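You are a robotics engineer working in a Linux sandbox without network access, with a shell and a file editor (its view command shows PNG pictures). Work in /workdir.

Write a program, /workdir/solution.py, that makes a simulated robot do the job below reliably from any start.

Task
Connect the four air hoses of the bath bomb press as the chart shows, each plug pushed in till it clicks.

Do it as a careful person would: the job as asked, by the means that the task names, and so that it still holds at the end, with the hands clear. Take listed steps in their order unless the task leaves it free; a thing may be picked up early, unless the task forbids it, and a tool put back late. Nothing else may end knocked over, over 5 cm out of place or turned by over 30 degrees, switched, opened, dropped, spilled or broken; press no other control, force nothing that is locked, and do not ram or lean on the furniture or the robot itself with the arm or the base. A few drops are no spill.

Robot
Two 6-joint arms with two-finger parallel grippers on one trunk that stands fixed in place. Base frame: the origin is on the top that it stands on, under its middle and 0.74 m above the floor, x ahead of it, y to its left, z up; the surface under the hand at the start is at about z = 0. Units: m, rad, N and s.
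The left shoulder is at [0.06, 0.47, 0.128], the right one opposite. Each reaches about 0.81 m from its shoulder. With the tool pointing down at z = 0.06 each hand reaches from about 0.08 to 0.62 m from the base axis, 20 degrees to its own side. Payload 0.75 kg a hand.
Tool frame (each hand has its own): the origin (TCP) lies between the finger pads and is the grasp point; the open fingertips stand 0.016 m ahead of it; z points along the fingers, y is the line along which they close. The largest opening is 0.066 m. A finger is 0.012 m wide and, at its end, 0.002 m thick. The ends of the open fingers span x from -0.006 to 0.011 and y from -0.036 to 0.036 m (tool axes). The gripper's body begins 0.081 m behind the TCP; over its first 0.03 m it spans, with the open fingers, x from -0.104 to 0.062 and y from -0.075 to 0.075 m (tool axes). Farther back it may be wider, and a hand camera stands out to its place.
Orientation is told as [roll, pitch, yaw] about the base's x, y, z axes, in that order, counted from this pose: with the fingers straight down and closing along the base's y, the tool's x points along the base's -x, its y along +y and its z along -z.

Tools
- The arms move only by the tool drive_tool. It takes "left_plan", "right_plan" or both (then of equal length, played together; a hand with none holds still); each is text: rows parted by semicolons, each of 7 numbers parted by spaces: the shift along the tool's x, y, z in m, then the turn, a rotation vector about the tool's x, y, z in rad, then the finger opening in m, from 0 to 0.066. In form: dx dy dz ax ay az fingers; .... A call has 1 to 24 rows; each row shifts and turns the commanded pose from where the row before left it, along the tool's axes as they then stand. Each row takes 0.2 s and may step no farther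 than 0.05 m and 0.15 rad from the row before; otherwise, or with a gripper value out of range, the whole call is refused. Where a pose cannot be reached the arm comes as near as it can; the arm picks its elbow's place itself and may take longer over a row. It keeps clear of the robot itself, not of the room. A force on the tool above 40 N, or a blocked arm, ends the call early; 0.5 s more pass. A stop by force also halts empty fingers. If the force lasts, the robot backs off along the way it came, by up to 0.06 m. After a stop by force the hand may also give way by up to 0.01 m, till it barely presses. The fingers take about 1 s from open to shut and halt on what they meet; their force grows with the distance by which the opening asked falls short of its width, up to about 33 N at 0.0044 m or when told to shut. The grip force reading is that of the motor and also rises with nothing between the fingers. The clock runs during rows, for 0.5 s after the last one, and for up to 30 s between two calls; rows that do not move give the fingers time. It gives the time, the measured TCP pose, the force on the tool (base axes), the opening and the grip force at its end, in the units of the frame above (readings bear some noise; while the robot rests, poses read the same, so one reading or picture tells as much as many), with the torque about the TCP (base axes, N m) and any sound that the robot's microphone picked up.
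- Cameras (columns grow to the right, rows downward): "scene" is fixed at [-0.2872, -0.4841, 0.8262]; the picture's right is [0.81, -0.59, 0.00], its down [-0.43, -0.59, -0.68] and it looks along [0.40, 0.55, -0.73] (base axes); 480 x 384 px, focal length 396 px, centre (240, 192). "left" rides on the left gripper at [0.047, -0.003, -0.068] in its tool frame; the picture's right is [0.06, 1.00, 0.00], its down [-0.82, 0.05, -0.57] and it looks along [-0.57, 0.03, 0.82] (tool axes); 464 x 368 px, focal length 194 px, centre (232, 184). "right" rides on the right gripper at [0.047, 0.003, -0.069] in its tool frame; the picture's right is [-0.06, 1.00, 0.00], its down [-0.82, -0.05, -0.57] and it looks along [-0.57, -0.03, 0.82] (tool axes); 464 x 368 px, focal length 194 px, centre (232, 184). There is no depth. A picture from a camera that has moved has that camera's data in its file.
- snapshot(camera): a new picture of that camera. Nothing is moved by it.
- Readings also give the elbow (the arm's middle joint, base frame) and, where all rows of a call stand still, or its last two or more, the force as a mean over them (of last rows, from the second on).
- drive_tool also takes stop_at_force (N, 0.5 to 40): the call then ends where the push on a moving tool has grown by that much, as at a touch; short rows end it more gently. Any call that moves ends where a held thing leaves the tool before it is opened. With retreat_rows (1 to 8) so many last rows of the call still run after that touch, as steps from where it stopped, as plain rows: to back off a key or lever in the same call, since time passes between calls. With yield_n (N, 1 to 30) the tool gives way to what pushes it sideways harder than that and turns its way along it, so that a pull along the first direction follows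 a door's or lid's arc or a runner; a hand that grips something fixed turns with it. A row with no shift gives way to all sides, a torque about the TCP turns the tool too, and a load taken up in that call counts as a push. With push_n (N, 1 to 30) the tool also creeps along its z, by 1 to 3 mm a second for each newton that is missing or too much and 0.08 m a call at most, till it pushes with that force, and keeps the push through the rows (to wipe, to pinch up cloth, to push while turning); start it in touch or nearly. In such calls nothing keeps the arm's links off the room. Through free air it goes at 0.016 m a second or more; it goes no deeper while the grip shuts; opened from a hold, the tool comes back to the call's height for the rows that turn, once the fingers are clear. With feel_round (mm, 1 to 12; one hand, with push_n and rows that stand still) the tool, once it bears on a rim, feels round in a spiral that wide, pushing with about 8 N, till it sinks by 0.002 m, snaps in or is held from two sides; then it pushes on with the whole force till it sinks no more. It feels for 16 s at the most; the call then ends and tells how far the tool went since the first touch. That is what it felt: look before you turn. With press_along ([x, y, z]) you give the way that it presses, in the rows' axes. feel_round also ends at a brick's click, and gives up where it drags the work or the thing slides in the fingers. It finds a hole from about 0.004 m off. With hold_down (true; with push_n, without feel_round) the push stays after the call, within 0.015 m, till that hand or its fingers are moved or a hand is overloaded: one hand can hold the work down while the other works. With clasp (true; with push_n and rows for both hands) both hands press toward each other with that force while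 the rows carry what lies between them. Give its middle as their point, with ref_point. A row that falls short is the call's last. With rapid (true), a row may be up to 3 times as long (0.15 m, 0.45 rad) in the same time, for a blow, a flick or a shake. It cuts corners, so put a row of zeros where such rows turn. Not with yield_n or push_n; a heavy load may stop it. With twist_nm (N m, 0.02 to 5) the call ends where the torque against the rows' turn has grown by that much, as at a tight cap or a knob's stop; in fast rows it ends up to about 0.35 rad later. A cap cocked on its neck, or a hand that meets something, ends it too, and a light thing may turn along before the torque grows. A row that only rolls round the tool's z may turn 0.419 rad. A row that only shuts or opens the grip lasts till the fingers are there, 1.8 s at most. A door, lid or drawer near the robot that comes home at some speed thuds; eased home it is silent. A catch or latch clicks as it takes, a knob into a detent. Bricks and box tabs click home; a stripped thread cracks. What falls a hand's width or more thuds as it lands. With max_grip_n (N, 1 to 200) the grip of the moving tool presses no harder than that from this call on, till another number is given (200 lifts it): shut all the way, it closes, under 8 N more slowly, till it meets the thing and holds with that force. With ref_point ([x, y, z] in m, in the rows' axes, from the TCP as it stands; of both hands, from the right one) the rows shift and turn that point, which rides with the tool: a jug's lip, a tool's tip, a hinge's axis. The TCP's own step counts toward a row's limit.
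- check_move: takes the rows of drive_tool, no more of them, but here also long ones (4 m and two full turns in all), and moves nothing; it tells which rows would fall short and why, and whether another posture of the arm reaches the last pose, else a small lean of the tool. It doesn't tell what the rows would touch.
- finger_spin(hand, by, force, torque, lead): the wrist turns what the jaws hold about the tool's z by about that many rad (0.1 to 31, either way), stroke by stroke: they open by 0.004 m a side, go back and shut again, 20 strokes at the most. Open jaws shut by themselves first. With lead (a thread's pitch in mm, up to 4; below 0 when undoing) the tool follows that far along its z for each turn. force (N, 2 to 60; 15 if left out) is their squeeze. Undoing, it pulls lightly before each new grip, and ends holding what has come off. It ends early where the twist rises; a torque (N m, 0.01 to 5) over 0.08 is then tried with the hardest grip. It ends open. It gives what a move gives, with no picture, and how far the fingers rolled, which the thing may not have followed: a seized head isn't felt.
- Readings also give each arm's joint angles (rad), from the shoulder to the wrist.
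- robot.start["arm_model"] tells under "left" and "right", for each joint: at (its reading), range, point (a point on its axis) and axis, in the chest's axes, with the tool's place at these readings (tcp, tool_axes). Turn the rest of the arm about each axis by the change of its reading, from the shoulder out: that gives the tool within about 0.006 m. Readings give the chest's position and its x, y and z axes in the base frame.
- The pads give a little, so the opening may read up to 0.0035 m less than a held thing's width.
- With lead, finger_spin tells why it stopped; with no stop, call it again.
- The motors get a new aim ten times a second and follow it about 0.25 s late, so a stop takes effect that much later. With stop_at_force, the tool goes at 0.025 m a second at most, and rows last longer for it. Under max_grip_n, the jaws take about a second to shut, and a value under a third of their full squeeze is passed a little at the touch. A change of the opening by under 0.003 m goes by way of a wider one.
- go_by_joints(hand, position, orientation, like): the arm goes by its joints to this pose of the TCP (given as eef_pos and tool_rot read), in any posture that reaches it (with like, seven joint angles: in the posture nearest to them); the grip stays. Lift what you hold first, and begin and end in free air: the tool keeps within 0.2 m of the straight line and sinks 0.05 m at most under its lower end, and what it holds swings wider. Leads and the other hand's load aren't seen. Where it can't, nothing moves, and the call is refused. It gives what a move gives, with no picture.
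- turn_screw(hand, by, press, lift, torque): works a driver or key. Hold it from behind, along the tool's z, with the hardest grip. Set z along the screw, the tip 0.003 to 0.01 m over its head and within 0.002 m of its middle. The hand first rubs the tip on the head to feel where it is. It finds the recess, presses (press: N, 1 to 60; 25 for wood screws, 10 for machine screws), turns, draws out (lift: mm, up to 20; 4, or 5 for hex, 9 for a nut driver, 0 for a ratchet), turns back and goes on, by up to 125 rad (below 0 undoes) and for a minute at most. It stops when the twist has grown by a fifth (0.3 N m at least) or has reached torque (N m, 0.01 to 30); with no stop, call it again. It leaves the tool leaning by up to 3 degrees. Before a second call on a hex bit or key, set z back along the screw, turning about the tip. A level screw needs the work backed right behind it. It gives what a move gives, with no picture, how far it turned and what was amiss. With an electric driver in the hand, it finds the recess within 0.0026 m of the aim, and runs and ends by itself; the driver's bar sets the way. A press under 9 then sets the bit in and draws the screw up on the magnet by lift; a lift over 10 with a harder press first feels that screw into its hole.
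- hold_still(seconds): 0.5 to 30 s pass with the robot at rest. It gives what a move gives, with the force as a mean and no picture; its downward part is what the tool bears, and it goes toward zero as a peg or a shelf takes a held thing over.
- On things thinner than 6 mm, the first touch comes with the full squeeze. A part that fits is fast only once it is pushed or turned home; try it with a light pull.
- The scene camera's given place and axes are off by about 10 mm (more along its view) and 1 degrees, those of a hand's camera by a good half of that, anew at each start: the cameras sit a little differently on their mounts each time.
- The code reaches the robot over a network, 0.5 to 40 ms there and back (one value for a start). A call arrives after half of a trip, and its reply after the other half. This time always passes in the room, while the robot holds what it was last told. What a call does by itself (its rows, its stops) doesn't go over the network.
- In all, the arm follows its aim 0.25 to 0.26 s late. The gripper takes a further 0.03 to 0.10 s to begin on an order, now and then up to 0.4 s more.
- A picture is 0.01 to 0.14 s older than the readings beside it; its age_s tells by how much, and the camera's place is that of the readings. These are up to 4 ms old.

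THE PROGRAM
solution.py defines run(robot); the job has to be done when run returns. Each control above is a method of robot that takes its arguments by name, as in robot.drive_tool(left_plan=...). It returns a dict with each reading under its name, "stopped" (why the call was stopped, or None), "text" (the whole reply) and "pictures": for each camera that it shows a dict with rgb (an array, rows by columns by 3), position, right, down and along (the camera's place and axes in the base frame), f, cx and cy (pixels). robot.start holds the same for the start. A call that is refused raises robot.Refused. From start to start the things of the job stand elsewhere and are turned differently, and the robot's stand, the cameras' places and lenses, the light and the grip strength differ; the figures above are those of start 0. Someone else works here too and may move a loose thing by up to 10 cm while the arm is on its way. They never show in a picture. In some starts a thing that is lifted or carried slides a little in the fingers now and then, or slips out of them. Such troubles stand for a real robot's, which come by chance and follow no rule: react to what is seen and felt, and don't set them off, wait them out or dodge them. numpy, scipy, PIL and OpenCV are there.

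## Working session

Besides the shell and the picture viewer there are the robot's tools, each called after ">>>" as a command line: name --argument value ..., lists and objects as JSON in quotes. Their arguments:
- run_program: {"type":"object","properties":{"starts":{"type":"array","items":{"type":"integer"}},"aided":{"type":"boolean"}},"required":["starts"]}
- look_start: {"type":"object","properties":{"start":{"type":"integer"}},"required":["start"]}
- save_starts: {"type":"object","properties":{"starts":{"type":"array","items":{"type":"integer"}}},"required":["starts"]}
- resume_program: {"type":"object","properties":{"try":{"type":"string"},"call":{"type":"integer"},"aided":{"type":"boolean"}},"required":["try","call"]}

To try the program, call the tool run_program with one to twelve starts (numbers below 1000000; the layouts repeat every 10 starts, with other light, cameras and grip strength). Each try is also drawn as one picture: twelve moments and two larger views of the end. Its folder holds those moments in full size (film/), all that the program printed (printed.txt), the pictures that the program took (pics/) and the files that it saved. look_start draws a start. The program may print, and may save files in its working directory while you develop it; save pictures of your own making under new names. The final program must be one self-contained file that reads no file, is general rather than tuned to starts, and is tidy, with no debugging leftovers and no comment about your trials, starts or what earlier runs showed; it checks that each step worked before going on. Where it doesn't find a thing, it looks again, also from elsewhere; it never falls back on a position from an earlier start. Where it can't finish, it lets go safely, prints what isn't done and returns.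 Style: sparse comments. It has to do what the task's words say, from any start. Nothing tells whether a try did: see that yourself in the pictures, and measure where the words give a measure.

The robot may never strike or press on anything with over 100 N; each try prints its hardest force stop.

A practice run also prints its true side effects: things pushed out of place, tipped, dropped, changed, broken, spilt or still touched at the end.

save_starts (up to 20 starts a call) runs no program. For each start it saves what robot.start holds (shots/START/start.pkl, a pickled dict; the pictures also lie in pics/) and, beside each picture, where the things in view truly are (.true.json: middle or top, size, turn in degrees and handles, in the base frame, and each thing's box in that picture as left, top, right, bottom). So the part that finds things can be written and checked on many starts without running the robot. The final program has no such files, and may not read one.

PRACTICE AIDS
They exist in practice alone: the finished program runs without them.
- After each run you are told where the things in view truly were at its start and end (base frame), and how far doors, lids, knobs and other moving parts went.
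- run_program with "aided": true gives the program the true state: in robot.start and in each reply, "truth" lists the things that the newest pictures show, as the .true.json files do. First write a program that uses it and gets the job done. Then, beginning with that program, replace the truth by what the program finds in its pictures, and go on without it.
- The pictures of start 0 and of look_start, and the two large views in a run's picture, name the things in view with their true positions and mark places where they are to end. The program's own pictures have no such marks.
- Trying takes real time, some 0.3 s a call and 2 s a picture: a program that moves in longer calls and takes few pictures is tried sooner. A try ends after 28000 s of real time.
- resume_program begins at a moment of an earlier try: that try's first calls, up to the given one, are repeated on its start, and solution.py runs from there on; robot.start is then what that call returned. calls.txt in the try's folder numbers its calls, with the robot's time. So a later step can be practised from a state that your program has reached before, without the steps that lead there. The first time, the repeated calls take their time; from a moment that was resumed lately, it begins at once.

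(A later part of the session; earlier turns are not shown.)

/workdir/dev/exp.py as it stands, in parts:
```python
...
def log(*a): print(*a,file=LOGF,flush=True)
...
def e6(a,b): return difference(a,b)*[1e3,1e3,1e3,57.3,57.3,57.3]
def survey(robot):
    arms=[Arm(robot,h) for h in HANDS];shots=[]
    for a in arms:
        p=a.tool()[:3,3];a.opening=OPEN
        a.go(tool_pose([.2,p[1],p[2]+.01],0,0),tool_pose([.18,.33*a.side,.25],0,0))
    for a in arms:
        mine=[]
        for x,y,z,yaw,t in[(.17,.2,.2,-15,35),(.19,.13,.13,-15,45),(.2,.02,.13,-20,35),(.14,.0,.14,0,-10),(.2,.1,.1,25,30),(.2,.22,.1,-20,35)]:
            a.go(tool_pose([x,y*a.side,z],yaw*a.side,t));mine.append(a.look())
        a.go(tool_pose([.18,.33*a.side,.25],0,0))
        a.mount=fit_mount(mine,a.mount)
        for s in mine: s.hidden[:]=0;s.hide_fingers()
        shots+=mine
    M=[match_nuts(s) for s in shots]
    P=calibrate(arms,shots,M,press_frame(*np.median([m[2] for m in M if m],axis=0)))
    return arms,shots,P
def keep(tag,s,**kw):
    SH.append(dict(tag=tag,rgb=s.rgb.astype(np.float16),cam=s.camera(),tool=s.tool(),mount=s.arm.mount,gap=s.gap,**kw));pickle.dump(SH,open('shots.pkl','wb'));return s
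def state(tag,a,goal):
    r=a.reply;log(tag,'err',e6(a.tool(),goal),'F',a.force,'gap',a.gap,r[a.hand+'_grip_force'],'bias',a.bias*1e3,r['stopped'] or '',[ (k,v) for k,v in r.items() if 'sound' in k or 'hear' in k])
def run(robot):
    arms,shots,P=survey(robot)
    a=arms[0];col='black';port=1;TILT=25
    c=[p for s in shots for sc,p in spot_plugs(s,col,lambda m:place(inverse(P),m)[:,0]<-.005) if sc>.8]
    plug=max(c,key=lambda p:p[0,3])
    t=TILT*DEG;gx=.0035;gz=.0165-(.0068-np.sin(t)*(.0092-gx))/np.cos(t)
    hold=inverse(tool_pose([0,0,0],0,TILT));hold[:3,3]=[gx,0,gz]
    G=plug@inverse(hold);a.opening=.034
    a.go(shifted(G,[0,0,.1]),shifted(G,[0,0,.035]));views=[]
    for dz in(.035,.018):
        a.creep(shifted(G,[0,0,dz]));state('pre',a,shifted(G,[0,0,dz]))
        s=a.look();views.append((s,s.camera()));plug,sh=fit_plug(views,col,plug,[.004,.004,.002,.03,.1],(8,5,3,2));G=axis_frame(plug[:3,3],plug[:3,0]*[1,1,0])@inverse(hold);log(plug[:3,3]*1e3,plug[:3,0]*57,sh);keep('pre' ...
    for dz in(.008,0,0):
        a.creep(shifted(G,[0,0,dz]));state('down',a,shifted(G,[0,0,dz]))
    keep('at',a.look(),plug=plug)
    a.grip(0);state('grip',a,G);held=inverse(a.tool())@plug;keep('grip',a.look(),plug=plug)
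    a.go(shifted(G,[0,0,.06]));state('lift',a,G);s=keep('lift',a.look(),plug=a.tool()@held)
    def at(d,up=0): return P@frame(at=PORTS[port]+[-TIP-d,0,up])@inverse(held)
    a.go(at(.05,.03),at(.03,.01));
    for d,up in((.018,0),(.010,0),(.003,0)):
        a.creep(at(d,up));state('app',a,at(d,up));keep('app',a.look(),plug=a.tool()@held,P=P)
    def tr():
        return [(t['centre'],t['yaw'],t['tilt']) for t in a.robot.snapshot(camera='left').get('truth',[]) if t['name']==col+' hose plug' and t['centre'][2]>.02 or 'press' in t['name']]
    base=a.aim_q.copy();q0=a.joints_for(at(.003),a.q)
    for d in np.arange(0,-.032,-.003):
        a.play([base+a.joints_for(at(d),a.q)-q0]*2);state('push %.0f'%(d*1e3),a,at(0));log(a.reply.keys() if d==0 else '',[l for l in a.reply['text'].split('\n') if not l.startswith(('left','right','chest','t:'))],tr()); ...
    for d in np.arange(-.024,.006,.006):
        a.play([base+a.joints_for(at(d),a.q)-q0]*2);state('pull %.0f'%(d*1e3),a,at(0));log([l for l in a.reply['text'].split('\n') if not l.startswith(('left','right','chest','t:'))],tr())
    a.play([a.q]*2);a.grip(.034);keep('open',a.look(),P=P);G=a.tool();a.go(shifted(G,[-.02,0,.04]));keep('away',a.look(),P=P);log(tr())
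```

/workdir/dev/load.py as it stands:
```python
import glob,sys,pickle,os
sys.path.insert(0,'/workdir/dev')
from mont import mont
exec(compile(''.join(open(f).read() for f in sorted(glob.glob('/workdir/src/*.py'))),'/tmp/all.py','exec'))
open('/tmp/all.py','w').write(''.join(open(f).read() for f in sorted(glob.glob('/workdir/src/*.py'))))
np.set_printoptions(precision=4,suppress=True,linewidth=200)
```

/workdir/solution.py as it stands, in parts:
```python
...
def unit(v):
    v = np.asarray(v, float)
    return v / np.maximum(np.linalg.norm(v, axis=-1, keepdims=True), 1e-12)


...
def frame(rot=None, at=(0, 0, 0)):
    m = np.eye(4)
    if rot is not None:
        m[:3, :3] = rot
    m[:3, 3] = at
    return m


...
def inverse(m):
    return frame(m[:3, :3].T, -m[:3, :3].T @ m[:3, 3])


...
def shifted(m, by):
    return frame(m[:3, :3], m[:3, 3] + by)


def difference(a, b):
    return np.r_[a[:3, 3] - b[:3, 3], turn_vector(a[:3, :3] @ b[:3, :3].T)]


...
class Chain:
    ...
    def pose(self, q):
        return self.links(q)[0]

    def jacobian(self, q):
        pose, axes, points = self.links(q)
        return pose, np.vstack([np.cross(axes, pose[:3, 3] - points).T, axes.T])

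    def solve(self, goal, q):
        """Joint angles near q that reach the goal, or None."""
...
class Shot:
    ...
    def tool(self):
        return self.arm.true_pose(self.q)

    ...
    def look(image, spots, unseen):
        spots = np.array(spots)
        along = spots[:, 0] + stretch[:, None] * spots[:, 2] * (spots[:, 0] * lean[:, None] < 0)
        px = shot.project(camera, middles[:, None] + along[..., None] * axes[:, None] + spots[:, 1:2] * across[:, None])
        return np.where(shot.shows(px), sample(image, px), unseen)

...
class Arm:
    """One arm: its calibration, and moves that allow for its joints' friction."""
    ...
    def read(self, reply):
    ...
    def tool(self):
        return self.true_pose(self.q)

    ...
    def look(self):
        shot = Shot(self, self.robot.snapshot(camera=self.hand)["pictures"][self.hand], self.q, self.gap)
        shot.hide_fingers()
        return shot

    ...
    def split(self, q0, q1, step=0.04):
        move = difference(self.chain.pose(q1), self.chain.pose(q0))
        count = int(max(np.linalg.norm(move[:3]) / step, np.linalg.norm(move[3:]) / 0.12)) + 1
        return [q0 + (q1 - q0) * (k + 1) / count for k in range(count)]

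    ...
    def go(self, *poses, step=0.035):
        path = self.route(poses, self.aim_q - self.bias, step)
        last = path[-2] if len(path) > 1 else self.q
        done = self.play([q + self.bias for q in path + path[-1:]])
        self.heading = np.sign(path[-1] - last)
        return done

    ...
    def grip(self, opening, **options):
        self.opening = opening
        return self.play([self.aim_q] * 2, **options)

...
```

>>> run_program --starts '[6]' --aided true

```text
start 6: the program ran to its end; ended at 76 s after 97 calls; force stops 0; side effects: none; picture: runs/010_start6/film.png
truly, at the start (base frame, m): black air hose middle [0.139, 0.051, 0.005]; black hose plug middle [0.155, 0.169, 0.007], turned -15.0 degrees; black hose plug middle [0.193, 0.159, 0.007], turned -15.0 degrees; yellow air hose middle [0.175, -0.038, 0.006]; yellow hose plug middle [0.204, 0.076, 0.007], turned -22.0 degrees; yellow hose plug middle [0.241, 0.061, 0.007], turned -22.0 degrees; red air hose middle [0.134, 0.01, 0.004]; red hose plug middle [0.063, 0.142, 0.007], turned 22.0 degrees; red hose plug middle [0.101, 0.156, 0.007], turned 21.0 degrees; blue air hose middle [0.197, -0.298, 0.003]; blue hose plug middle [0.091, -0.296, 0.007], turned 80.0 degrees; blue hose plug middle [0.1, -0.254, 0.007], turned 78.0 degrees; kitchen roll middle [0.434, 0.49, 0.115], turned 110.0 degrees; bath bomb press middle [0.411, 0.084, 0.144], turned -93.0 degrees
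truly, at the end (base frame, m): black air hose middle [0.177, 0.113, 0.005]; black hose plug middle [0.152, 0.177, 0.008], turned -30.0 degrees; black hose plug middle [0.304, 0.229, 0.008], turned -65.0 degrees; yellow air hose middle [0.174, -0.038, 0.006]; yellow hose plug middle [0.204, 0.076, 0.007], turned -22.0 degrees; yellow hose plug middle [0.241, 0.061, 0.007], turned -22.0 degrees; red air hose middle [0.138, 0.013, 0.005]; red hose plug middle [0.063, 0.142, 0.008], turned 34.0 degrees; red hose plug middle [0.101, 0.156, 0.008], turned 22.0 degrees; blue air hose middle [0.197, -0.298, 0.003]; blue hose plug middle [0.091, -0.296, 0.007], turned 80.0 degrees; blue hose plug middle [0.1, -0.254, 0.007], turned 78.0 degrees; bath bomb press middle [0.411, 0.084, 0.144], turned -93.0 degrees; kitchen roll middle [0.434, 0.49, 0.115], turned 110.0 degrees; box lid middle [0.444, 0.64, 0.057], turned -95.0 degrees; gift box middle [0.444, 0.64, 0.029], turned -95.0 degrees
```

```bash
cd /workdir; cut -c1-330 runs/010_start6/log.txt | tail -n +9; python3 dev/show.py 010_start6 z 6 7 8 9 10 12 14 16 18 19 20
```

```text
lift err [ 1.4  2.1 52.6  1.   0.3  0.2] F [ 0.2  0.7 -5.4] gap 0.0136 32.4 bias [ 0.1 -6.1  4.2 13.5 -8.6 -4.7]  []
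app err [ 0.1 -0.6  0.4 -0.6  0.4  0.2] F [-3.7  4.2  0.1] gap 0.0136 33.0 bias [ 5.7 -3.3  4.6 -0.4 -1.9  5.3]  []
app err [-0.1  0.2 -0.1  0.1 -0.1 -0.4] F [-3.8  4.7  0.7] gap 0.0136 32.8 bias [ 5.7 -1.9  1.9  2.6  1.6  9.6]  []
app err [-0.2  0.  -1.  -0.   0.1  0.2] F [-4.5  4.8  0.2] gap 0.0136 32.8 bias [ 5.6 -4.7  1.7  1.3  2.3  5.1]  []
push 0 err [-1.1  0.1 -1.  -0.   0.1  0.1] F [-4.6  5.2  0.7] gap 0.0136 33.2 bias [ 5.6 -4.7  1.7  1.3  2.3  5.1]  []
dict_keys(['stopped', 'text', 't', 'left_eef_pos', 'left_tool_rot', 'left_contact_force', 'left_wrist_torque', 'left_finger_gap', 'left_grip_force', 'left_joint angles', 'left_elbow', 'right_eef_pos', 'right_tool_rot', 'right_contact_force', 'right_wrist_torque', 'right_finger_gap', 'right_grip_force', 'right_joint angles', 'rig
push -3 err [ 0.1  0.6 -1.9  0.1  0.3  0.2] F [-7.6  6.8  0.7] gap 0.0136 32.9 bias [ 5.6 -4.7  1.7  1.3  2.3  5.1]  []
 [] [([0.308, 0.224, 0.044], -87.0, 91), ([0.411, 0.084, 0.144], -93.0, 0)]
push -6 err [ 2.6  1.4 -2.1  0.3  0.3  0.6] F [-8.8  7.8  2. ] gap 0.0136 33.2 bias [ 5.6 -4.7  1.7  1.3  2.3  5.1]  []
 [] [([0.31, 0.224, 0.044], -78.0, 93), ([0.411, 0.084, 0.144], -93.0, 0)]
push -9 err [ 5.3  1.3 -2.   0.3  0.3  0.4] F [-9.4  8.1  2.8] gap 0.0136 32.5 bias [ 5.6 -4.7  1.7  1.3  2.3  5.1]  []
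 [] [([0.313, 0.224, 0.044], -78.0, 93), ([0.411, 0.084, 0.144], -93.0, 0)]
push -12 err [ 6.5  1.2 -2.   0.4  0.4  0.4] F [-12.3   9.7   4.5] gap 0.0136 32.9 bias [ 5.6 -4.7  1.7  1.3  2.3  5.1]  []
 [] [([0.314, 0.224, 0.044], -78.0, 93), ([0.411, 0.084, 0.144], -93.0, 0)]
push -15 err [ 7.1  1.4 -2.7  0.5  0.6  0.1] F [-15.4   9.9   6.8] gap 0.0136 33.0 bias [ 5.6 -4.7  1.7  1.3  2.3  5.1]  []
 [] [([0.314, 0.225, 0.043], -73.0, 94), ([0.411, 0.084, 0.144], -93.0, 0)]
push -18 err [ 7.2  1.2 -3.5  0.5  0.9  0.2] F [-17.2  11.6   5.4] gap 0.0136 32.9 bias [ 5.6 -4.7  1.7  1.3  2.3  5.1]  []
 [] [([0.314, 0.224, 0.043], -66.0, 96), ([0.411, 0.084, 0.144], -93.0, 0)]
push -21 err [ 8.   0.9 -4.9  0.8  1.3  0.4] F [-20.8  14.    6.3] gap 0.0136 32.7 bias [ 5.6 -4.7  1.7  1.3  2.3  5.1]  []
 [] [([0.315, 0.224, 0.042], -57.0, 98), ([0.411, 0.084, 0.144], -93.0, 0)]
push -24 err [ 8.6  0.8 -5.3  1.1  1.5  0.4] F [-22.7  15.5   7.9] gap 0.0136 32.9 bias [ 5.6 -4.7  1.7  1.3  2.3  5.1]  []
 [] [([0.315, 0.224, 0.041], -53.0, 100), ([0.411, 0.084, 0.144], -93.0, 0)]
push -27 err [10.1  0.6 -6.4  1.3  1.7  0.3] F [-26.1  15.8  10. ] gap 0.0136 33.2 bias [ 5.6 -4.7  1.7  1.3  2.3  5.1]  []
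 [] [([0.315, 0.224, 0.041], -50.0, 101), ([0.411, 0.084, 0.144], -93.0, 0)]
push -30 err [11.6  0.6 -7.2  1.4  1.8  0.1] F [-26.1  15.3  10.2] gap 0.0136 32.6 bias [ 5.6 -4.7  1.7  1.3  2.3  5.1]  []
 [] [([0.315, 0.224, 0.041], -50.0, 101), ([0.411, 0.084, 0.144], -93.0, 0)]
pull -24 err [11.8  0.6 -7.2  1.3  1.8  0.4] F [-14.1   6.8   6.1] gap 0.0136 32.5 bias [ 5.6 -4.7  1.7  1.3  2.3  5.1]  []
[] [([0.315, 0.224, 0.041], -50.0, 101), ([0.411, 0.084, 0.144], -93.0, 0)]
pull -18 err [11.8  0.6 -7.2  1.2  1.6  0.9] F [-4.6  0.6  0.3] gap 0.0136 33.1 bias [ 5.6 -4.7  1.7  1.3  2.3  5.1]  []
[] [([0.315, 0.224, 0.041], -50.0, 101), ([0.411, 0.084, 0.144], -93.0, 0)]
pull -12 err [11.2  0.8 -6.6  1.2  1.2  0.9] F [ 1.1 -3.6 -3. ] gap 0.0136 33.1 bias [ 5.6 -4.7  1.7  1.3  2.3  5.1]  []
[] [([0.315, 0.224, 0.042], -54.0, 99), ([0.411, 0.084, 0.144], -93.0, 0)]
pull -6 err [10.8  1.2 -4.8  0.8  0.5  0.8] F [ 8.2 -6.9 -6.2] gap 0.0136 33.1 bias [ 5.6 -4.7  1.7  1.3  2.3  5.1]  []
[] [([0.314, 0.224, 0.043], -70.0, 94), ([0.411, 0.084, 0.144], -93.0, 0)]
pull -0 err [ 3.   0.1 -3.   0.7  0.3  0.6] F [ 4.8 -5.3 -3.5] gap 0.0136 33.4 bias [ 5.6 -4.7  1.7  1.3  2.3  5.1]  []
[] [([0.307, 0.223, 0.045], -80.0, 92), ([0.411, 0.084, 0.144], -93.0, 0)]
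[([0.411, 0.084, 0.144], -93.0, 0)]
```

View /workdir/dev/a.png

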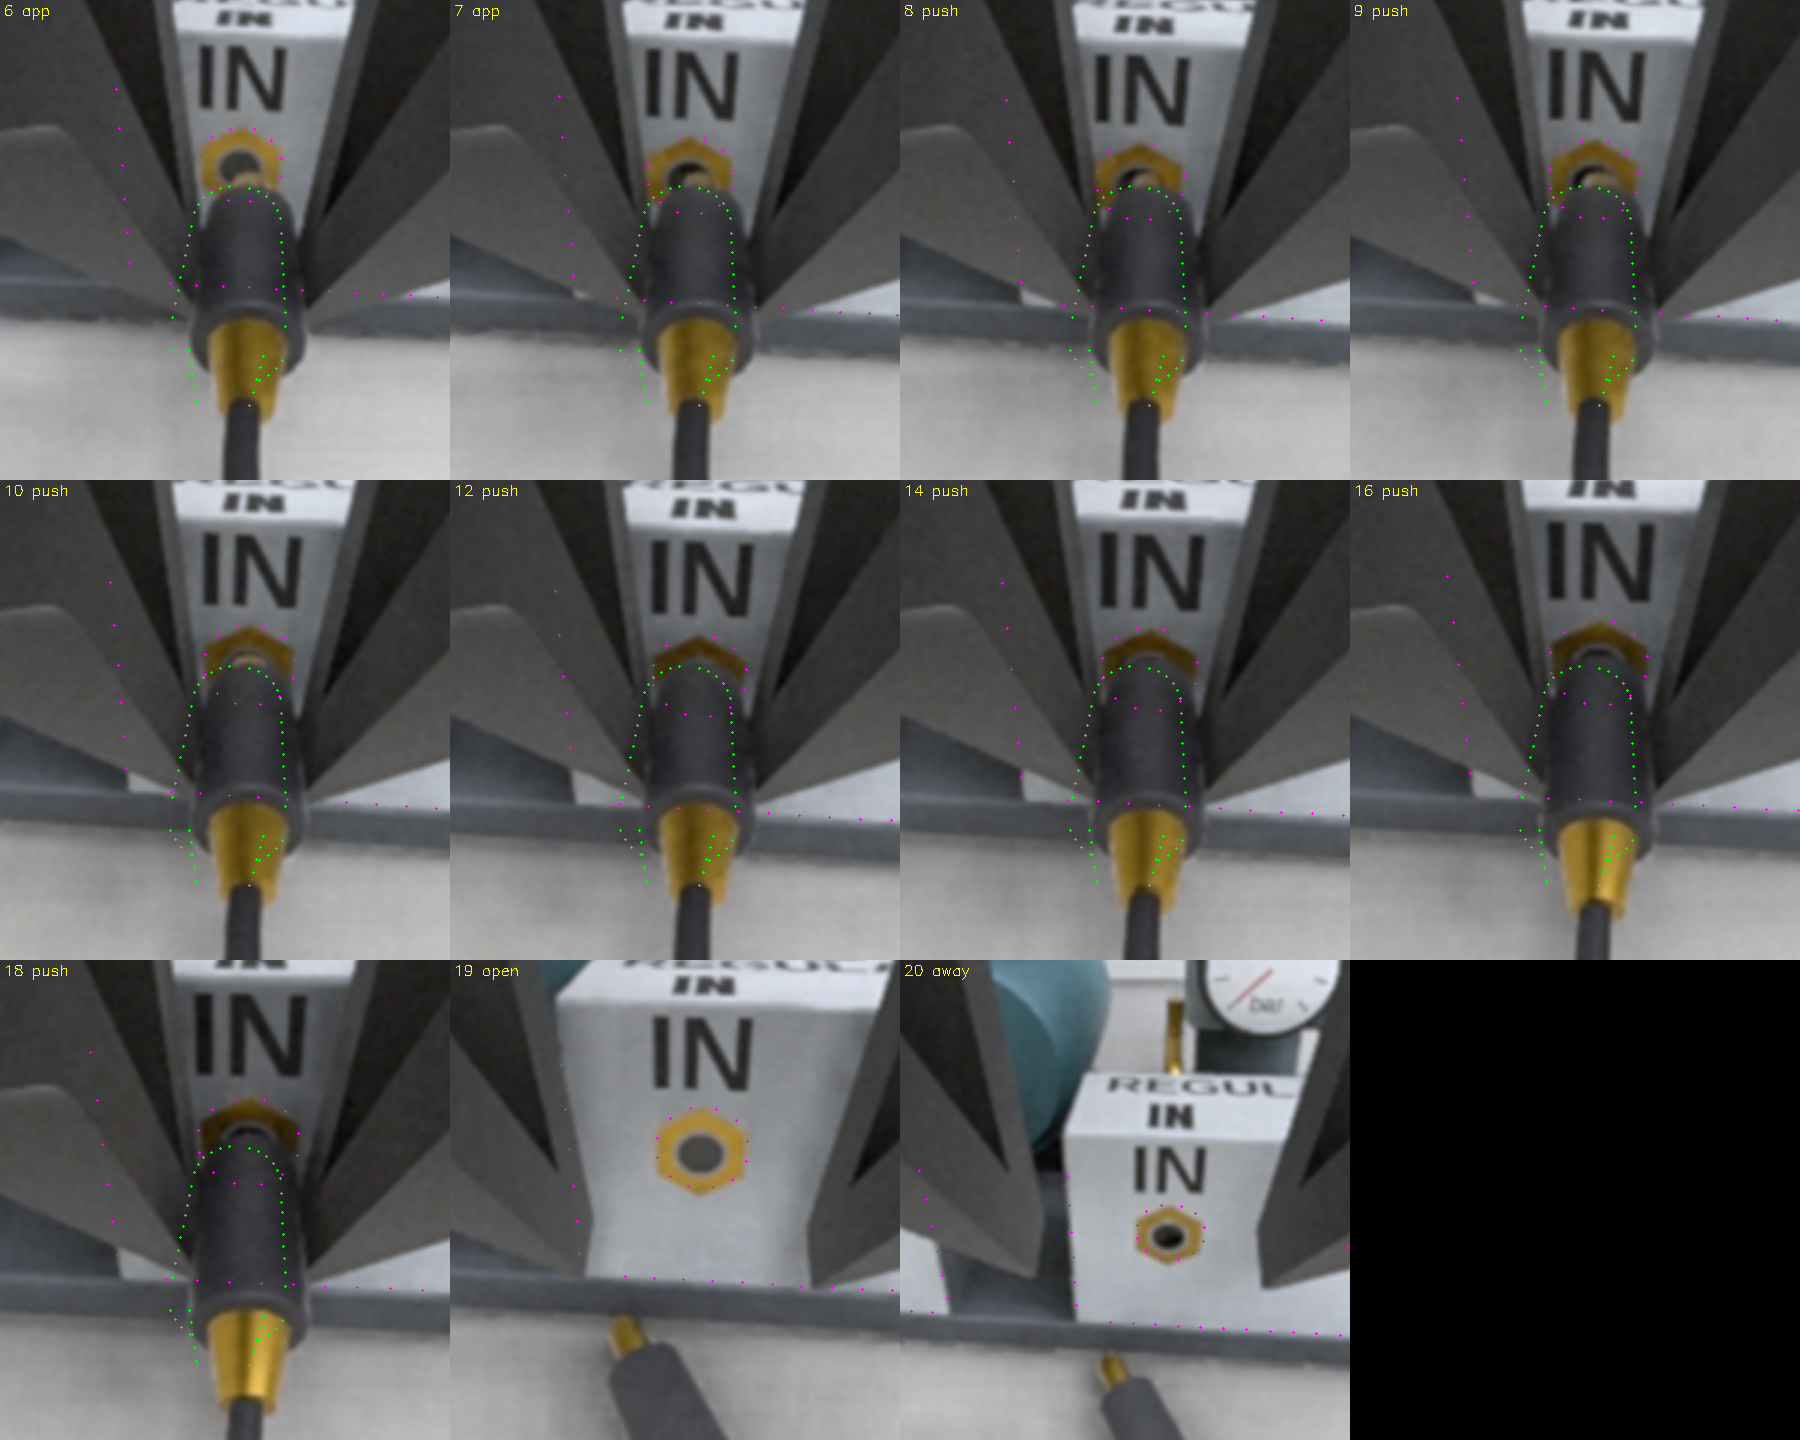

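```bash
cd /workdir; python3 - <<'E'
s=open('dev/exp.py').read()
s=s.replace("def survey(robot):","""DATA=[]
_play=Arm.play
def play(self,aims,**o):
    r=_play(self,aims,**o);DATA.append((self.hand,self.aim_q.copy(),self.q.copy(),self.force,np.array(self.reply[self.hand+'_wrist_torque']),self.chain.jacobian(self.q)[1],self.chain.pose(self.q)));pickle.dump(DATA,open('data.pkl','wb'))
    x=[l for l in self.reply['text'].split('\\n') if not l.startswith(('left','right','chest','t:'))]
    if x: log('TEXT',x,[k for k in self.reply if not k.startswith(('left','right','chest'))])
    return r
Arm.play=play
def survey(robot):""")
s=s.replace("held=inverse(a.tool())@plug;","held=inverse(a.tool())@plug;held=squared(held);")
s=s.replace("def run(robot):","""def squared(h):
    x=unit(h[:3,0]*[1,0,1]);y=np.array([0,np.sign(h[1,1]),0.]);return frame(np.c_[x,y,np.cross(x,y)],h[:3,3]*[1,0,1])
def run(robot):""")
s=s[:s.index("    base=a.aim_q.copy()")]
s+='''    for k in range(22):
        e=difference(at(0),a.tool());ax=P[:3,0];d=e[:3]@ax;e[:3]-=ax*d;e[:3]+=ax*.002
        a.play([a.aim_q+np.linalg.solve(a.chain.jacobian(a.q)[1],e*[1,1,1,.7,.7,.7])]*2);state('push',a,at(0));log(tr());keep('push',a.look(),plug=a.tool()@held,P=P)
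        if 'click' in a.reply['text'] or np.linalg.norm(a.force)>33: break
    a.play([a.q+a.bias]*2);state('relax',a,at(0))
    for k in range(3):
        a.play([a.aim_q+np.linalg.solve(a.chain.jacobian(a.q)[1],np.r_[-ax*.003,0,0,0])]*2);state('pull',a,at(0));log(tr())
    a.play([a.q]*2);a.grip(.034);keep('open',a.look(),P=P);G=a.tool();a.go(shifted(G,[-.02,0,.04]));keep('away',a.look(),P=P);log(tr())
'''
s=s.replace("if t['name']==col+' hose plug' and t['centre'][2]>.02 or 'press' in t['name']","if t['name']==col+' hose plug' and t['centre'][0]>.25")
open('dev/exp.py','w').write(s)
E
cat src/*.py dev/exp.py > solution.py
```

```text
(no output)
```

>>> run_program --starts '[6]' --aided true

```text
start 6: the program ran to its end; ended at 87 s after 127 calls; force stops 0; side effects: none; picture: runs/011_start6/film.png
truly, at the start (base frame, m): black air hose middle [0.139, 0.051, 0.005]; black hose plug middle [0.155, 0.169, 0.007], turned -15.0 degrees; black hose plug middle [0.193, 0.159, 0.007], turned -15.0 degrees; yellow air hose middle [0.175, -0.038, 0.006]; yellow hose plug middle [0.204, 0.076, 0.007], turned -22.0 degrees; yellow hose plug middle [0.241, 0.061, 0.007], turned -22.0 degrees; red air hose middle [0.134, 0.01, 0.004]; red hose plug middle [0.063, 0.142, 0.007], turned 22.0 degrees; red hose plug middle [0.101, 0.156, 0.007], turned 21.0 degrees; blue air hose middle [0.197, -0.298, 0.003]; blue hose plug middle [0.091, -0.296, 0.007], turned 80.0 degrees; blue hose plug middle [0.1, -0.254, 0.007], turned 78.0 degrees; kitchen roll middle [0.434, 0.49, 0.115], turned 110.0 degrees; bath bomb press middle [0.411, 0.084, 0.144], turned -93.0 degrees
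truly, at the end (base frame, m): black air hose middle [0.181, 0.127, 0.018]; black hose plug middle [0.152, 0.178, 0.008], turned -30.0 degrees; black hose plug middle [0.319, 0.225, 0.046], turned -102.0 degrees; yellow air hose middle [0.174, -0.038, 0.006]; yellow hose plug middle [0.204, 0.076, 0.007], turned -22.0 degrees; yellow hose plug middle [0.241, 0.061, 0.007], turned -22.0 degrees; red air hose middle [0.141, 0.014, 0.005]; red hose plug middle [0.063, 0.141, 0.008], turned 35.0 degrees; red hose plug middle [0.101, 0.156, 0.007], turned 21.0 degrees; blue air hose middle [0.197, -0.298, 0.003]; blue hose plug middle [0.091, -0.296, 0.007], turned 80.0 degrees; blue hose plug middle [0.1, -0.254, 0.007], turned 78.0 degrees; bath bomb press middle [0.411, 0.084, 0.144], turned -93.0 degrees; kitchen roll middle [0.434, 0.49, 0.115], turned 110.0 degrees; box lid middle [0.444, 0.64, 0.057], turned -95.0 degrees; gift box middle [0.444, 0.64, 0.029], turned -95.0 degrees
```

```bash
cd /workdir; cut -c1-200 runs/011_start6/log.txt | sed 's/bias.*//' | tail -n +9; cat > dev/k.py <<'E'
import pickle,sys,numpy as np
np.set_printoptions(precision=3,suppress=True,linewidth=200)
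D=pickle.load(open(f'/workdir/runs/{sys.argv[1]}/data.pkl','rb'))
for h in('left','right'):
    d=[x for x in D if x[0]==h]
    lag=np.array([x[1]-x[2] for x in d]);tau=np.array([-x[5].T@np.r_[x[3],x[4]] for x in d])
    for j in range(6):
        A=np.c_[lag[:,j],np.ones(len(d))];c,*_=np.linalg.lstsq(A,tau[:,j],rcond=None);print(h,j,c,np.std(A@c-tau[:,j]),np.ptp(lag[:,j]))
E
python3 dev/k.py 011_start6
```

```text
lift err [ 0.1  1.2 51.   0.7  0.4  0.3] F [-0.7  0.8 -4.4] gap 0.0136 32.5 
app err [-1.7 -1.8 -1.  -0.8  0.3 -0.2] F [-3.5  5.8  0.2] gap 0.0136 32.9 
app err [-0.7  0.4 -0.8  0.5 -0.  -0.1] F [-4.1  4.  -0.2] gap 0.0136 32.7 
app err [ 0.5  0.1 -0.5 -0.4  0.   0.2] F [-5.   4.7 -0.5] gap 0.0136 32.8 
push err [-1.3 -0.3 -0.9 -0.2  0.1  0.3] F [-3.9  5.3 -0.9] gap 0.0136 32.6 
[([0.306, 0.225, 0.046], -95.0, 90)]
push err [ 0.3 -0.7 -0.3  0.   0.  -0.3] F [-5.   4.9  0.3] gap 0.0136 32.8 
[([0.307, 0.225, 0.047], -96.0, 90)]
push err [ 0.7 -0.5 -0.5  0.1  0.1 -0.4] F [-5.5  4.1 -0.5] gap 0.0136 33.2 
[([0.308, 0.225, 0.046], -97.0, 89)]
push err [ 1.2 -0.2 -1.1  0.2  0.2 -0.4] F [-6.6  5.  -1.9] gap 0.0136 32.9 
[([0.308, 0.225, 0.046], -104.0, 88)]
push err [ 1.9 -0.5 -0.8  0.1  0.5  0.1] F [-6.2  2.8 -3.4] gap 0.0136 33.2 
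[([0.309, 0.225, 0.046], -105.0, 88)]
push err [ 2.5 -0.4 -0.7  0.   0.4  0.2] F [-8.   2.8 -2.6] gap 0.0136 33.0 
[([0.31, 0.225, 0.046], -105.0, 88)]
push err [ 4.2 -0.6 -1.   0.2 -0.  -0.1] F [-5.9  0.3 -3.2] gap 0.0136 33.7 
[([0.311, 0.225, 0.046], -103.0, 88)]
push err [ 4.4 -0.6 -0.9  0.4  0.1 -0.5] F [-7.4  2.5 -5.7] gap 0.0136 32.9 
[([0.312, 0.225, 0.046], -104.0, 88)]
push err [ 5.6 -0.7 -1.1 -0.   0.2 -0.2] F [-8.4  2.4 -6.1] gap 0.0136 33.0 
[([0.313, 0.225, 0.046], -104.0, 88)]
push err [ 5.7 -0.9 -0.9 -0.   0.4 -0.1] F [-9.8  4.  -6.7] gap 0.0136 33.3 
[([0.313, 0.225, 0.046], -106.0, 88)]
push err [ 6.7 -0.8 -1.  -0.   0.3  0.1] F [-11.6   3.2  -4.9] gap 0.0136 33.5 
[([0.314, 0.225, 0.046], -106.0, 88)]
push err [ 6.8 -0.8 -0.9  0.1  0.3 -0. ] F [-13.5   5.4  -7.8] gap 0.0136 32.8 
[([0.314, 0.225, 0.046], -108.0, 88)]
push err [ 6.9 -0.8 -0.7  0.3  0.4 -0.2] F [-16.2   5.7  -9. ] gap 0.0136 33.4 
[([0.314, 0.225, 0.046], -110.0, 87)]
push err [ 7.7 -1.  -0.1  0.1  0.3  0.3] F [-14.    3.1  -7.2] gap 0.0136 32.3 
[([0.315, 0.225, 0.046], -112.0, 87)]
push err [ 7.9 -1.1 -0.1  0.1  0.3  0.2] F [-16.4   7.   -6.1] gap 0.0136 32.8 
[([0.315, 0.225, 0.046], -113.0, 87)]
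push err [ 8.2 -1.1 -0.3  0.1  0.3  0. ] F [-18.    3.4  -4.3] gap 0.0136 33.2 
[([0.315, 0.225, 0.046], -113.0, 87)]
push err [ 9.6 -0.9 -0.4  0.3  0.  -0.4] F [-18.5   4.5  -5.9] gap 0.0136 32.8 
[([0.317, 0.225, 0.046], -113.0, 87)]
TEXT ['heard: snap'] ['stopped', 'text', 't', 'heard', 'truth', 'pictures']
push err [11.7 -1.1 -0.6 -0.  -0.2 -0.1] F [-18.2   3.7  -6.9] gap 0.0136 33.1 
[([0.319, 0.225, 0.046], -110.0, 87)]
push err [11.8 -1.2 -0.6  0.1 -0.1 -0.5] F [-24.6   8.1  -3.5] gap 0.0136 33.4 
[([0.319, 0.225, 0.046], -111.0, 87)]
push err [11.8 -1.3 -0.5  0.1  0.  -0.3] F [-27.4  10.   -3.7] gap 0.0136 33.1 
[([0.319, 0.225, 0.046], -112.0, 87)]
push err [11.8 -1.4 -0.5  0.2  0.1 -0.2] F [-28.5  10.4  -3. ] gap 0.0136 32.6 
[([0.319, 0.225, 0.046], -112.0, 87)]
push err [11.9 -1.4 -0.5  0.3  0.3 -0.5] F [-29.4  10.7  -3.3] gap 0.0136 33.3 
[([0.319, 0.225, 0.046], -112.0, 87)]
relax err [12.1 -0.7 -0.4  0.4  0.3 -0.3] F [ 4.3 -0.6 -8.5] gap 0.0136 33.0 
pull err [12.2 -0.6 -0.4  0.4  0.2 -0. ] F [ 9.2 -3.  -9.2] gap 0.0136 33.3 
[([0.319, 0.225, 0.046], -112.0, 87)]
pull err [12.1 -0.6 -0.4  0.3  0.  -0. ] F [12.2 -5.8 -9.4] gap 0.0136 32.5 
[([0.319, 0.225, 0.046], -112.0, 87)]
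pull err [11.7 -0.6 -0.5  0.5 -0.2 -0.1] F [ 16.1 -10.7  -7.2] gap 0.0136 33.0 
[([0.319, 0.225, 0.046], -111.0, 87)]
[([0.319, 0.225, 0.046], -102.0, 89)]
left 0 [61.435  0.006] 0.38975293785708065 0.0947861610264511
left 1 [129.26   -0.871] 1.5663631668686298 0.032716811956411906
left 2 [236.252  -0.289] 0.8599758160425593 0.06079032971147624
left 3 [66.146 -0.695] 0.4077667943615031 0.05788808824957109
left 4 [113.98   -0.251] 1.0252655212151531 0.026914020969969643
left 5 [2.996 0.011] 0.07234570766898377 0.023131940036503318
right 0 [-42.737  -0.226] 0.4715499156269724 0.01316155823424503
right 1 [21.335  0.024] 0.5649050134759034 0.024964379181540874
right 2 [200.745   0.984] 1.4078714152229308 0.02045419229738199
right 3 [ 4.299 -0.072] 0.35725934432500084 0.021267980671968667
right 4 [141.072   0.321] 0.900526053975948 0.016669935819160875
right 5 [11.44   0.049] 0.07286776730840237 0.021727552842141895
```

View /workdir/runs/011_start6/film.png

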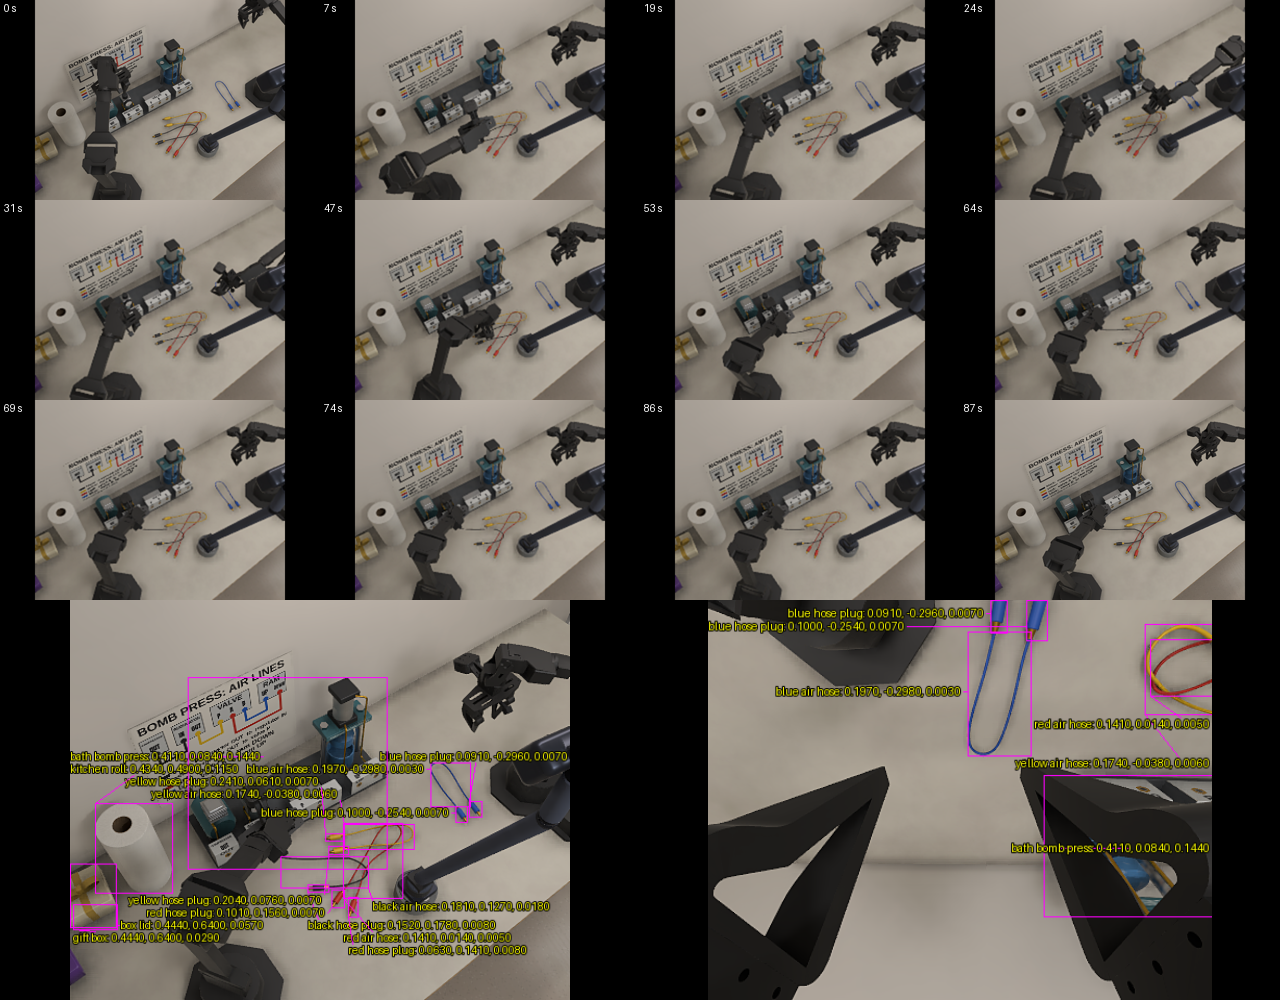

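```bash
cd /workdir; python3 - <<'E'
import pickle,sys,numpy as np
np.set_printoptions(precision=2,suppress=True,linewidth=200)
D=pickle.load(open(f'/workdir/runs/011_start6/data.pkl','rb'))
d=[x for x in D if x[0]=='left']
for x in d[-34:]: print((x[1]-x[2])*1e3,-x[5].T@np.r_[x[3],x[4]],x[3],x[4])
print(d[-8][5])
E
python3 - <<'E'
import pickle,numpy as np
np.set_printoptions(precision=3,suppress=True,linewidth=200)
s=pickle.load(open('/workdir/shots/0/start.pkl','rb'))
for h in('left','right'):
    for k,v in s['arm_model'][h].items(): print(h,k,np.array(v).tolist())
E
```

```text
[  8.55 -22.35  -0.85  10.94  -0.54  -4.34] [-0.05 -1.39 -0.97 -0.27  0.31 -0.11] [-0.7  0.8 -4.4] [-0.12 -0.11  0.05]
[ 2.31  9.37  5.9   6.68 -0.39  1.21] [-0.18  0.93  0.87  0.1   0.04 -0.04] [-0.6 -0.5  3. ] [ 0.07 -0.04  0.08]
[-0.73  8.51 -7.67 -0.08 -0.88 -3.03] [ 0.68 -0.44 -2.49 -0.41 -1.34 -0.16] [-3.5  5.8  0.2] [0.02 0.03 0.18]
[-4.77  5.02 -6.68  4.44 -2.74 -5.06] [ 0.1  -0.37 -2.04 -0.55 -0.88 -0.15] [-4.1  4.  -0.2] [-0.11  0.02  0.12]
[-1.41  5.05 -8.69  8.99 -1.06 -7.58] [ 0.05 -0.69 -2.67 -0.5  -1.22 -0.05] [-5.   4.7 -0.5] [ 0.08 -0.02  0.09]
[ -3.44   3.64 -10.25   9.01   1.07 -14.77] [ 0.45 -0.71 -2.62 -0.5  -1.14 -0.11] [-3.9  5.3 -0.9] [-0.12  0.07  0.07]
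[ -5.78   2.64 -10.14   9.44   1.26 -10.91] [ 0.03 -0.27 -2.34 -0.44 -1.06 -0.05] [-5.   4.9  0.3] [-0.09 -0.06  0.01]
[ -9.71   3.57 -12.66   7.81   1.09  -8.5 ] [-0.3  -0.62 -2.53 -0.54 -1.03  0.  ] [-5.5  4.1 -0.5] [ 0.01 -0.02  0.  ]
[-12.8    2.85 -15.22   6.1    0.9   -5.39] [-0.4  -1.19 -3.42 -0.79 -1.19  0.02] [-6.6  5.  -1.9] [-0.08  0.08 -0.06]
[-13.83   0.51 -13.16  -4.25  -3.21  -2.02] [-0.81 -1.78 -3.31 -0.94 -0.99  0.05] [-6.2  2.8 -3.4] [ 0.08  0.24 -0.01]
[-16.28  -0.23 -13.78  -9.12  -5.23  -3.63] [-1.12 -1.52 -3.41 -1.15 -1.06 -0.07] [-8.   2.8 -2.6] [0.06 0.16 0.11]
[-19.58  -3.04 -15.05  -2.1   -4.15  -9.34] [-1.28 -1.68 -2.55 -1.06 -0.59 -0.  ] [-5.9  0.3 -3.2] [0.15 0.34 0.08]
[-24.76  -3.45 -18.23  -0.66  -5.04  -6.89] [-1.14 -2.62 -4.12 -1.18 -1.04  0.03] [-7.4  2.5 -5.7] [0.12 0.18 0.02]
[-24.83  -4.12 -20.98  -4.91  -0.14  -4.83] [-1.45 -2.69 -4.33 -1.24 -0.99  0.05] [-8.4  2.4 -6.1] [ 0.06  0.08 -0.03]
[-27.69  -3.97 -22.97 -11.58  -0.57  -2.52] [-1.42 -3.01 -5.23 -1.43 -1.3   0.05] [-9.8  4.  -6.7] [-0.03  0.13 -0.07]
[-29.17  -5.41 -23.96 -15.12  -0.17  -3.73] [-1.98 -2.6  -5.07 -1.76 -1.33  0.  ] [-11.6   3.2  -4.9] [0.02 0.38 0.01]
[-33.17  -5.39 -26.39 -18.14  -1.64  -4.96] [-1.96 -3.66 -6.79 -1.91 -1.78  0.06] [-13.5   5.4  -7.8] [-0.02  0.17 -0.07]
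[-36.94  -6.38 -25.92 -24.87  -7.63   2.57] [-2.52 -4.21 -7.8  -2.29 -2.    0.05] [-16.2   5.7  -9. ] [-0.01  0.17 -0.06]
[-40.2   -6.7  -24.84 -28.46 -12.47  -4.09] [-2.6  -3.58 -6.28 -2.22 -1.53  0.03] [-14.    3.1  -7.2] [0.06 0.48 0.  ]
[-44.48  -5.93 -24.85 -33.46 -17.36  -5.45] [-2.13 -3.33 -7.47 -2.32 -2.24 -0.06] [-16.4   7.   -6.1] [-0.08  0.36  0.04]
[-48.44  -5.47 -25.36 -37.85 -20.95  -4.17] [-3.24 -2.85 -6.52 -2.52 -1.96 -0.13] [-18.    3.4  -4.3] [0.25 0.37 0.26]
[-51.25  -5.95 -26.65 -34.64 -21.4   -1.33] [-3.17 -3.46 -7.38 -2.66 -2.09 -0.07] [-18.5   4.5  -5.9] [0.14 0.46 0.15]
[-52.97  -6.56 -29.72 -27.23 -16.07 -11.34] [-3.28 -3.78 -7.39 -2.54 -2.03 -0.05] [-18.2   3.7  -6.9] [0.27 0.3  0.18]
[-57.83  -3.9  -36.3  -23.67 -12.1  -10.97] [-3.85 -2.8  -8.83 -2.76 -2.82  0.03] [-24.6   8.1  -3.5] [0.09 0.03 0.01]
[-63.16  -2.54 -39.89 -23.26 -12.98 -14.94] [-4.18 -2.97 -9.94 -2.95 -3.18  0.12] [-27.4  10.   -3.7] [-0.01 -0.04 -0.14]
[-68.85  -2.23 -41.79 -24.03 -16.16 -16.6 ] [ -4.3   -2.77 -10.07  -3.07  -3.31   0.07] [-28.5  10.4  -3. ] [-0.03 -0.05 -0.09]
[-73.11  -2.19 -42.63 -28.81 -19.57  -8.9 ] [ -4.42  -2.94 -10.46  -3.19  -3.45   0.06] [-29.4  10.7  -3.3] [-0.02 -0.04 -0.08]
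[ 5.09 -4.24 -0.15  6.63 -0.66 -4.53] [ 0.74 -2.77 -1.27  0.04  0.27  0.11] [ 4.3 -0.6 -8.5] [-0.07  0.08 -0.15]
[ 11.82 -10.28   7.77   6.7   -1.22  -2.43] [ 1.23 -2.59  0.4   0.48  1.08  0.12] [ 9.2 -3.  -9.2] [-0.18  0.07 -0.21]
[ 17.72 -14.5   11.91  11.02   3.6   -0.59] [ 1.3  -2.38  1.82  0.7   1.7   0.05] [12.2 -5.8 -9.4] [-0.16  0.05 -0.13]
[ 21.68 -20.63  18.16  16.49   3.24   0.57] [ 1.01 -1.36  4.54  1.23  2.62  0.11] [ 16.1 -10.7  -7.2] [ 0.09  0.03 -0.08]
[-2.08  0.57 -1.02  3.2   0.63 -3.67] [-0.79  0.13  0.29 -0.18  0.3  -0.01] [-1.4 -1.7  0.1] [-0.02 -0.07  0.  ]
[-1.36  0.69 -0.75  2.88  0.6  -2.64] [-0.33 -0.23 -0.1  -0.21  0.19 -0.05] [-0.6 -0.7 -0.9] [-0.11  0.03  0.  ]
[  2.73 -15.68  -4.38  10.02  -2.25  -7.2 ] [ 0.22 -1.82 -1.41 -0.25  0.04 -0.03] [ 1.  -0.1 -5.7] [-0.06 -0.02  0.  ]
[[-0.24 -0.04 -0.22 -0.12 -0.05  0.  ]
 [-0.26  0.06  0.3  -0.03  0.19  0.  ]
 [-0.   -0.35 -0.28 -0.05 -0.02  0.  ]
 [ 0.    0.81  0.81 -0.47  0.88 -0.41]
 [ 0.    0.59  0.59  0.63  0.25 -0.01]
 [-1.    0.   -0.    0.62  0.4   0.91]]
left at [0.86865, 0.10088, 0.0, 1.23726, 0.00087, 1.82352, 0.86394]
left range [[-3.05433, 3.05433], [-1.81514, 1.22173], [0.0, 0.0], [0.03491, 3.10669], [-3.05433, 3.05433], [-1.8326, 2.19911], [-3.05433, 3.05433]]
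left point [[0.06, 0.47, -0.048], [0.06, 0.47, 0.0], [0.06, 0.47, 0.0], [0.1178, 0.4017, 0.2925], [0.2435, 0.2531, 0.3386], [0.3063, 0.1788, 0.3617], [0.3049, 0.1804, 0.257]]
left axis [[0.0, 0.0, -1.0], [0.7634, 0.6459, 0.0], [0.0, 0.0, 0.0], [0.7634, 0.6459, 0.0], [-0.6285, 0.7429, -0.2306], [0.7635, 0.6458, -0.0008], [0.0135, -0.0148, 0.9998]]
left slides [False, False, False, False, False, False, False]
left tcp [0.3037, 0.1818, 0.162]
left tool_axes [[-0.9999, 0.004, 0.0128], [0.0042, 0.9999, 0.0148], [-0.0128, 0.0148, -0.9998]]
right at [0.90914, 0.3173, 0.0, 1.01508, -0.00052, 1.83452, 0.89972]
right range [[-3.05433, 3.05433], [-1.81514, 1.22173], [0.0, 0.0], [0.03491, 3.10669], [-3.05433, 3.05433], [-1.8326, 2.19911], [-3.05433, 3.05433]]
right point [[0.06, -0.47, -0.048], [0.06, -0.47, 0.0], [0.06, -0.47, 0.0], [0.1523, -0.3515, 0.2665], [0.2717, -0.1982, 0.3137], [0.3314, -0.1215, 0.3374], [0.3298, -0.1237, 0.2327]]
right axis [[0.0, 0.0, 1.0], [-0.789, 0.6144, 0.0], [0.0, 0.0, 0.0], [-0.789, 0.6144, 0.0], [0.597, 0.7667, 0.2363], [-0.7889, 0.6145, -0.0005], [-0.0151, -0.0202, -0.9997]]
right slides [False, False, False, False, False, False, False]
right tcp [0.3284, -0.1256, 0.1377]
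right tool_axes [[-0.9999, -0.0084, 0.0145], [-0.0086, 0.9998, -0.0201], [-0.0143, -0.0202, -0.9997]]
```

```bash
cd /workdir; cat > dev/k.py <<'E'
import pickle,sys,numpy as np
np.set_printoptions(precision=2,suppress=True,linewidth=200)
D=pickle.load(open(f'/workdir/runs/{sys.argv[1]}/data.pkl','rb'))
d=[x for x in D if x[0]=='left'][-45:]
def fit(name,M,out):
    A=np.vstack([np.c_[M(x[5])*(x[1]-x[2]),M(x[5])] for x in d]);y=np.concatenate([out(x) for x in d])
    c,*_=np.linalg.lstsq(A,-y,rcond=None);print(name,c[:6],-c[6:]/c[:6]*1e3,(A@c+y).reshape(len(d),-1).std(0))
fit('pinv v',lambda J:np.linalg.pinv(J[:3].T),lambda x:x[3])
for lam in(0,.01,.03,.05,.1):
  for w in (1,.3,.1):
    W=np.diag([1,1,1,w,w,w])
    fit(f'dls {lam} {w}',lambda J:(np.linalg.solve(W@J@J.T@W+lam**2*np.eye(6),W@J))[:3],lambda x:x[3])
E
python3 dev/k.py 011_start6
```

```text
pinv v [    74.71    136.94    252.24    -33.14     64.52 147684.43] [ 33.97  26.32 -10.35 102.33 104.01  -8.52] [1.87 1.96 2.52]
dls 0 1 [ 74.13 134.35 147.32   9.15  37.78 -40.21] [  14.25    5.45    6.92 -118.04    8.44   28.41] [1.92 2.69 2.52]
dls 0 0.3 [ 74.13 134.35 147.32   9.15  37.78 -40.21] [  14.25    5.45    6.92 -118.04    8.44   28.41] [1.92 2.69 2.52]
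dls 0 0.1 [ 74.13 134.35 147.32   9.15  37.78 -40.21] [  14.25    5.45    6.92 -118.04    8.44   28.41] [1.92 2.69 2.52]
dls 0.01 1 [ 74.31 134.65 147.69   8.93  37.94 -40.19] [  14.17    5.43    6.89 -120.96    8.39   28.31] [1.92 2.69 2.52]
dls 0.01 0.3 [ 74.36 134.75 147.83   8.35  38.31 -40.16] [  14.13    5.47    6.92 -129.73    8.48   28.35] [1.92 2.69 2.52]
dls 0.01 0.1 [ 74.81 135.52 148.97   3.08  41.62 -39.95] [  13.71    5.9     7.26 -362.07    9.36   28.49] [1.91 2.69 2.47]
dls 0.03 1 [ 75.79 137.06 150.65   7.16  39.18 -40.05] [  13.48    5.22    6.67 -150.86    8.05   27.51] [1.91 2.7  2.5 ]
dls 0.03 0.3 [ 76.23 137.84 151.8    1.74  42.6  -39.91] [  13.05    5.7     7.04 -638.96    9.09   27.63] [1.9  2.7  2.46]
dls 0.03 0.1 [ 84.91 142.31 161.21 -55.89  70.67 -51.16] [ 6.25 12.62 11.88 25.59 22.35 18.8 ] [1.85 2.64 2.14]
dls 0.05 1 [ 78.74 141.81 156.54   3.6   41.65 -39.84] [  12.12    4.86    6.28 -299.49    7.57   25.76] [1.9  2.72 2.46]
dls 0.05 0.3 [ 80.19 143.7  159.53 -12.52  51.38 -40.59] [10.69  6.57  7.63 93.56 11.44 25.18] [1.87 2.71 2.36]
dls 0.05 0.1 [ 112.18  149.04  187.24 -138.25   90.63 -112.32] [-1.05 31.22 19.35 18.46 58.58  5.44] [1.88 2.38 1.75]
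dls 0.1 1 [ 92.48 162.98 183.91 -13.24  53.07 -39.97] [ 6.66  3.93  5.17 81.5   7.47 16.79] [1.84 2.78 2.34]
dls 0.1 0.3 [103.23 166.96 194.74 -84.88  88.4  -63.42] [ 1.21 14.88 12.71 19.14 28.02 10.94] [1.83 2.65 2.05]
dls 0.1 0.1 [ 105.67  171.37  251.05  -46.07   97.35 -105.75] [ 14.39  49.45   8.8   21.25 111.33  46.41] [1.49 1.86 1.94]
```

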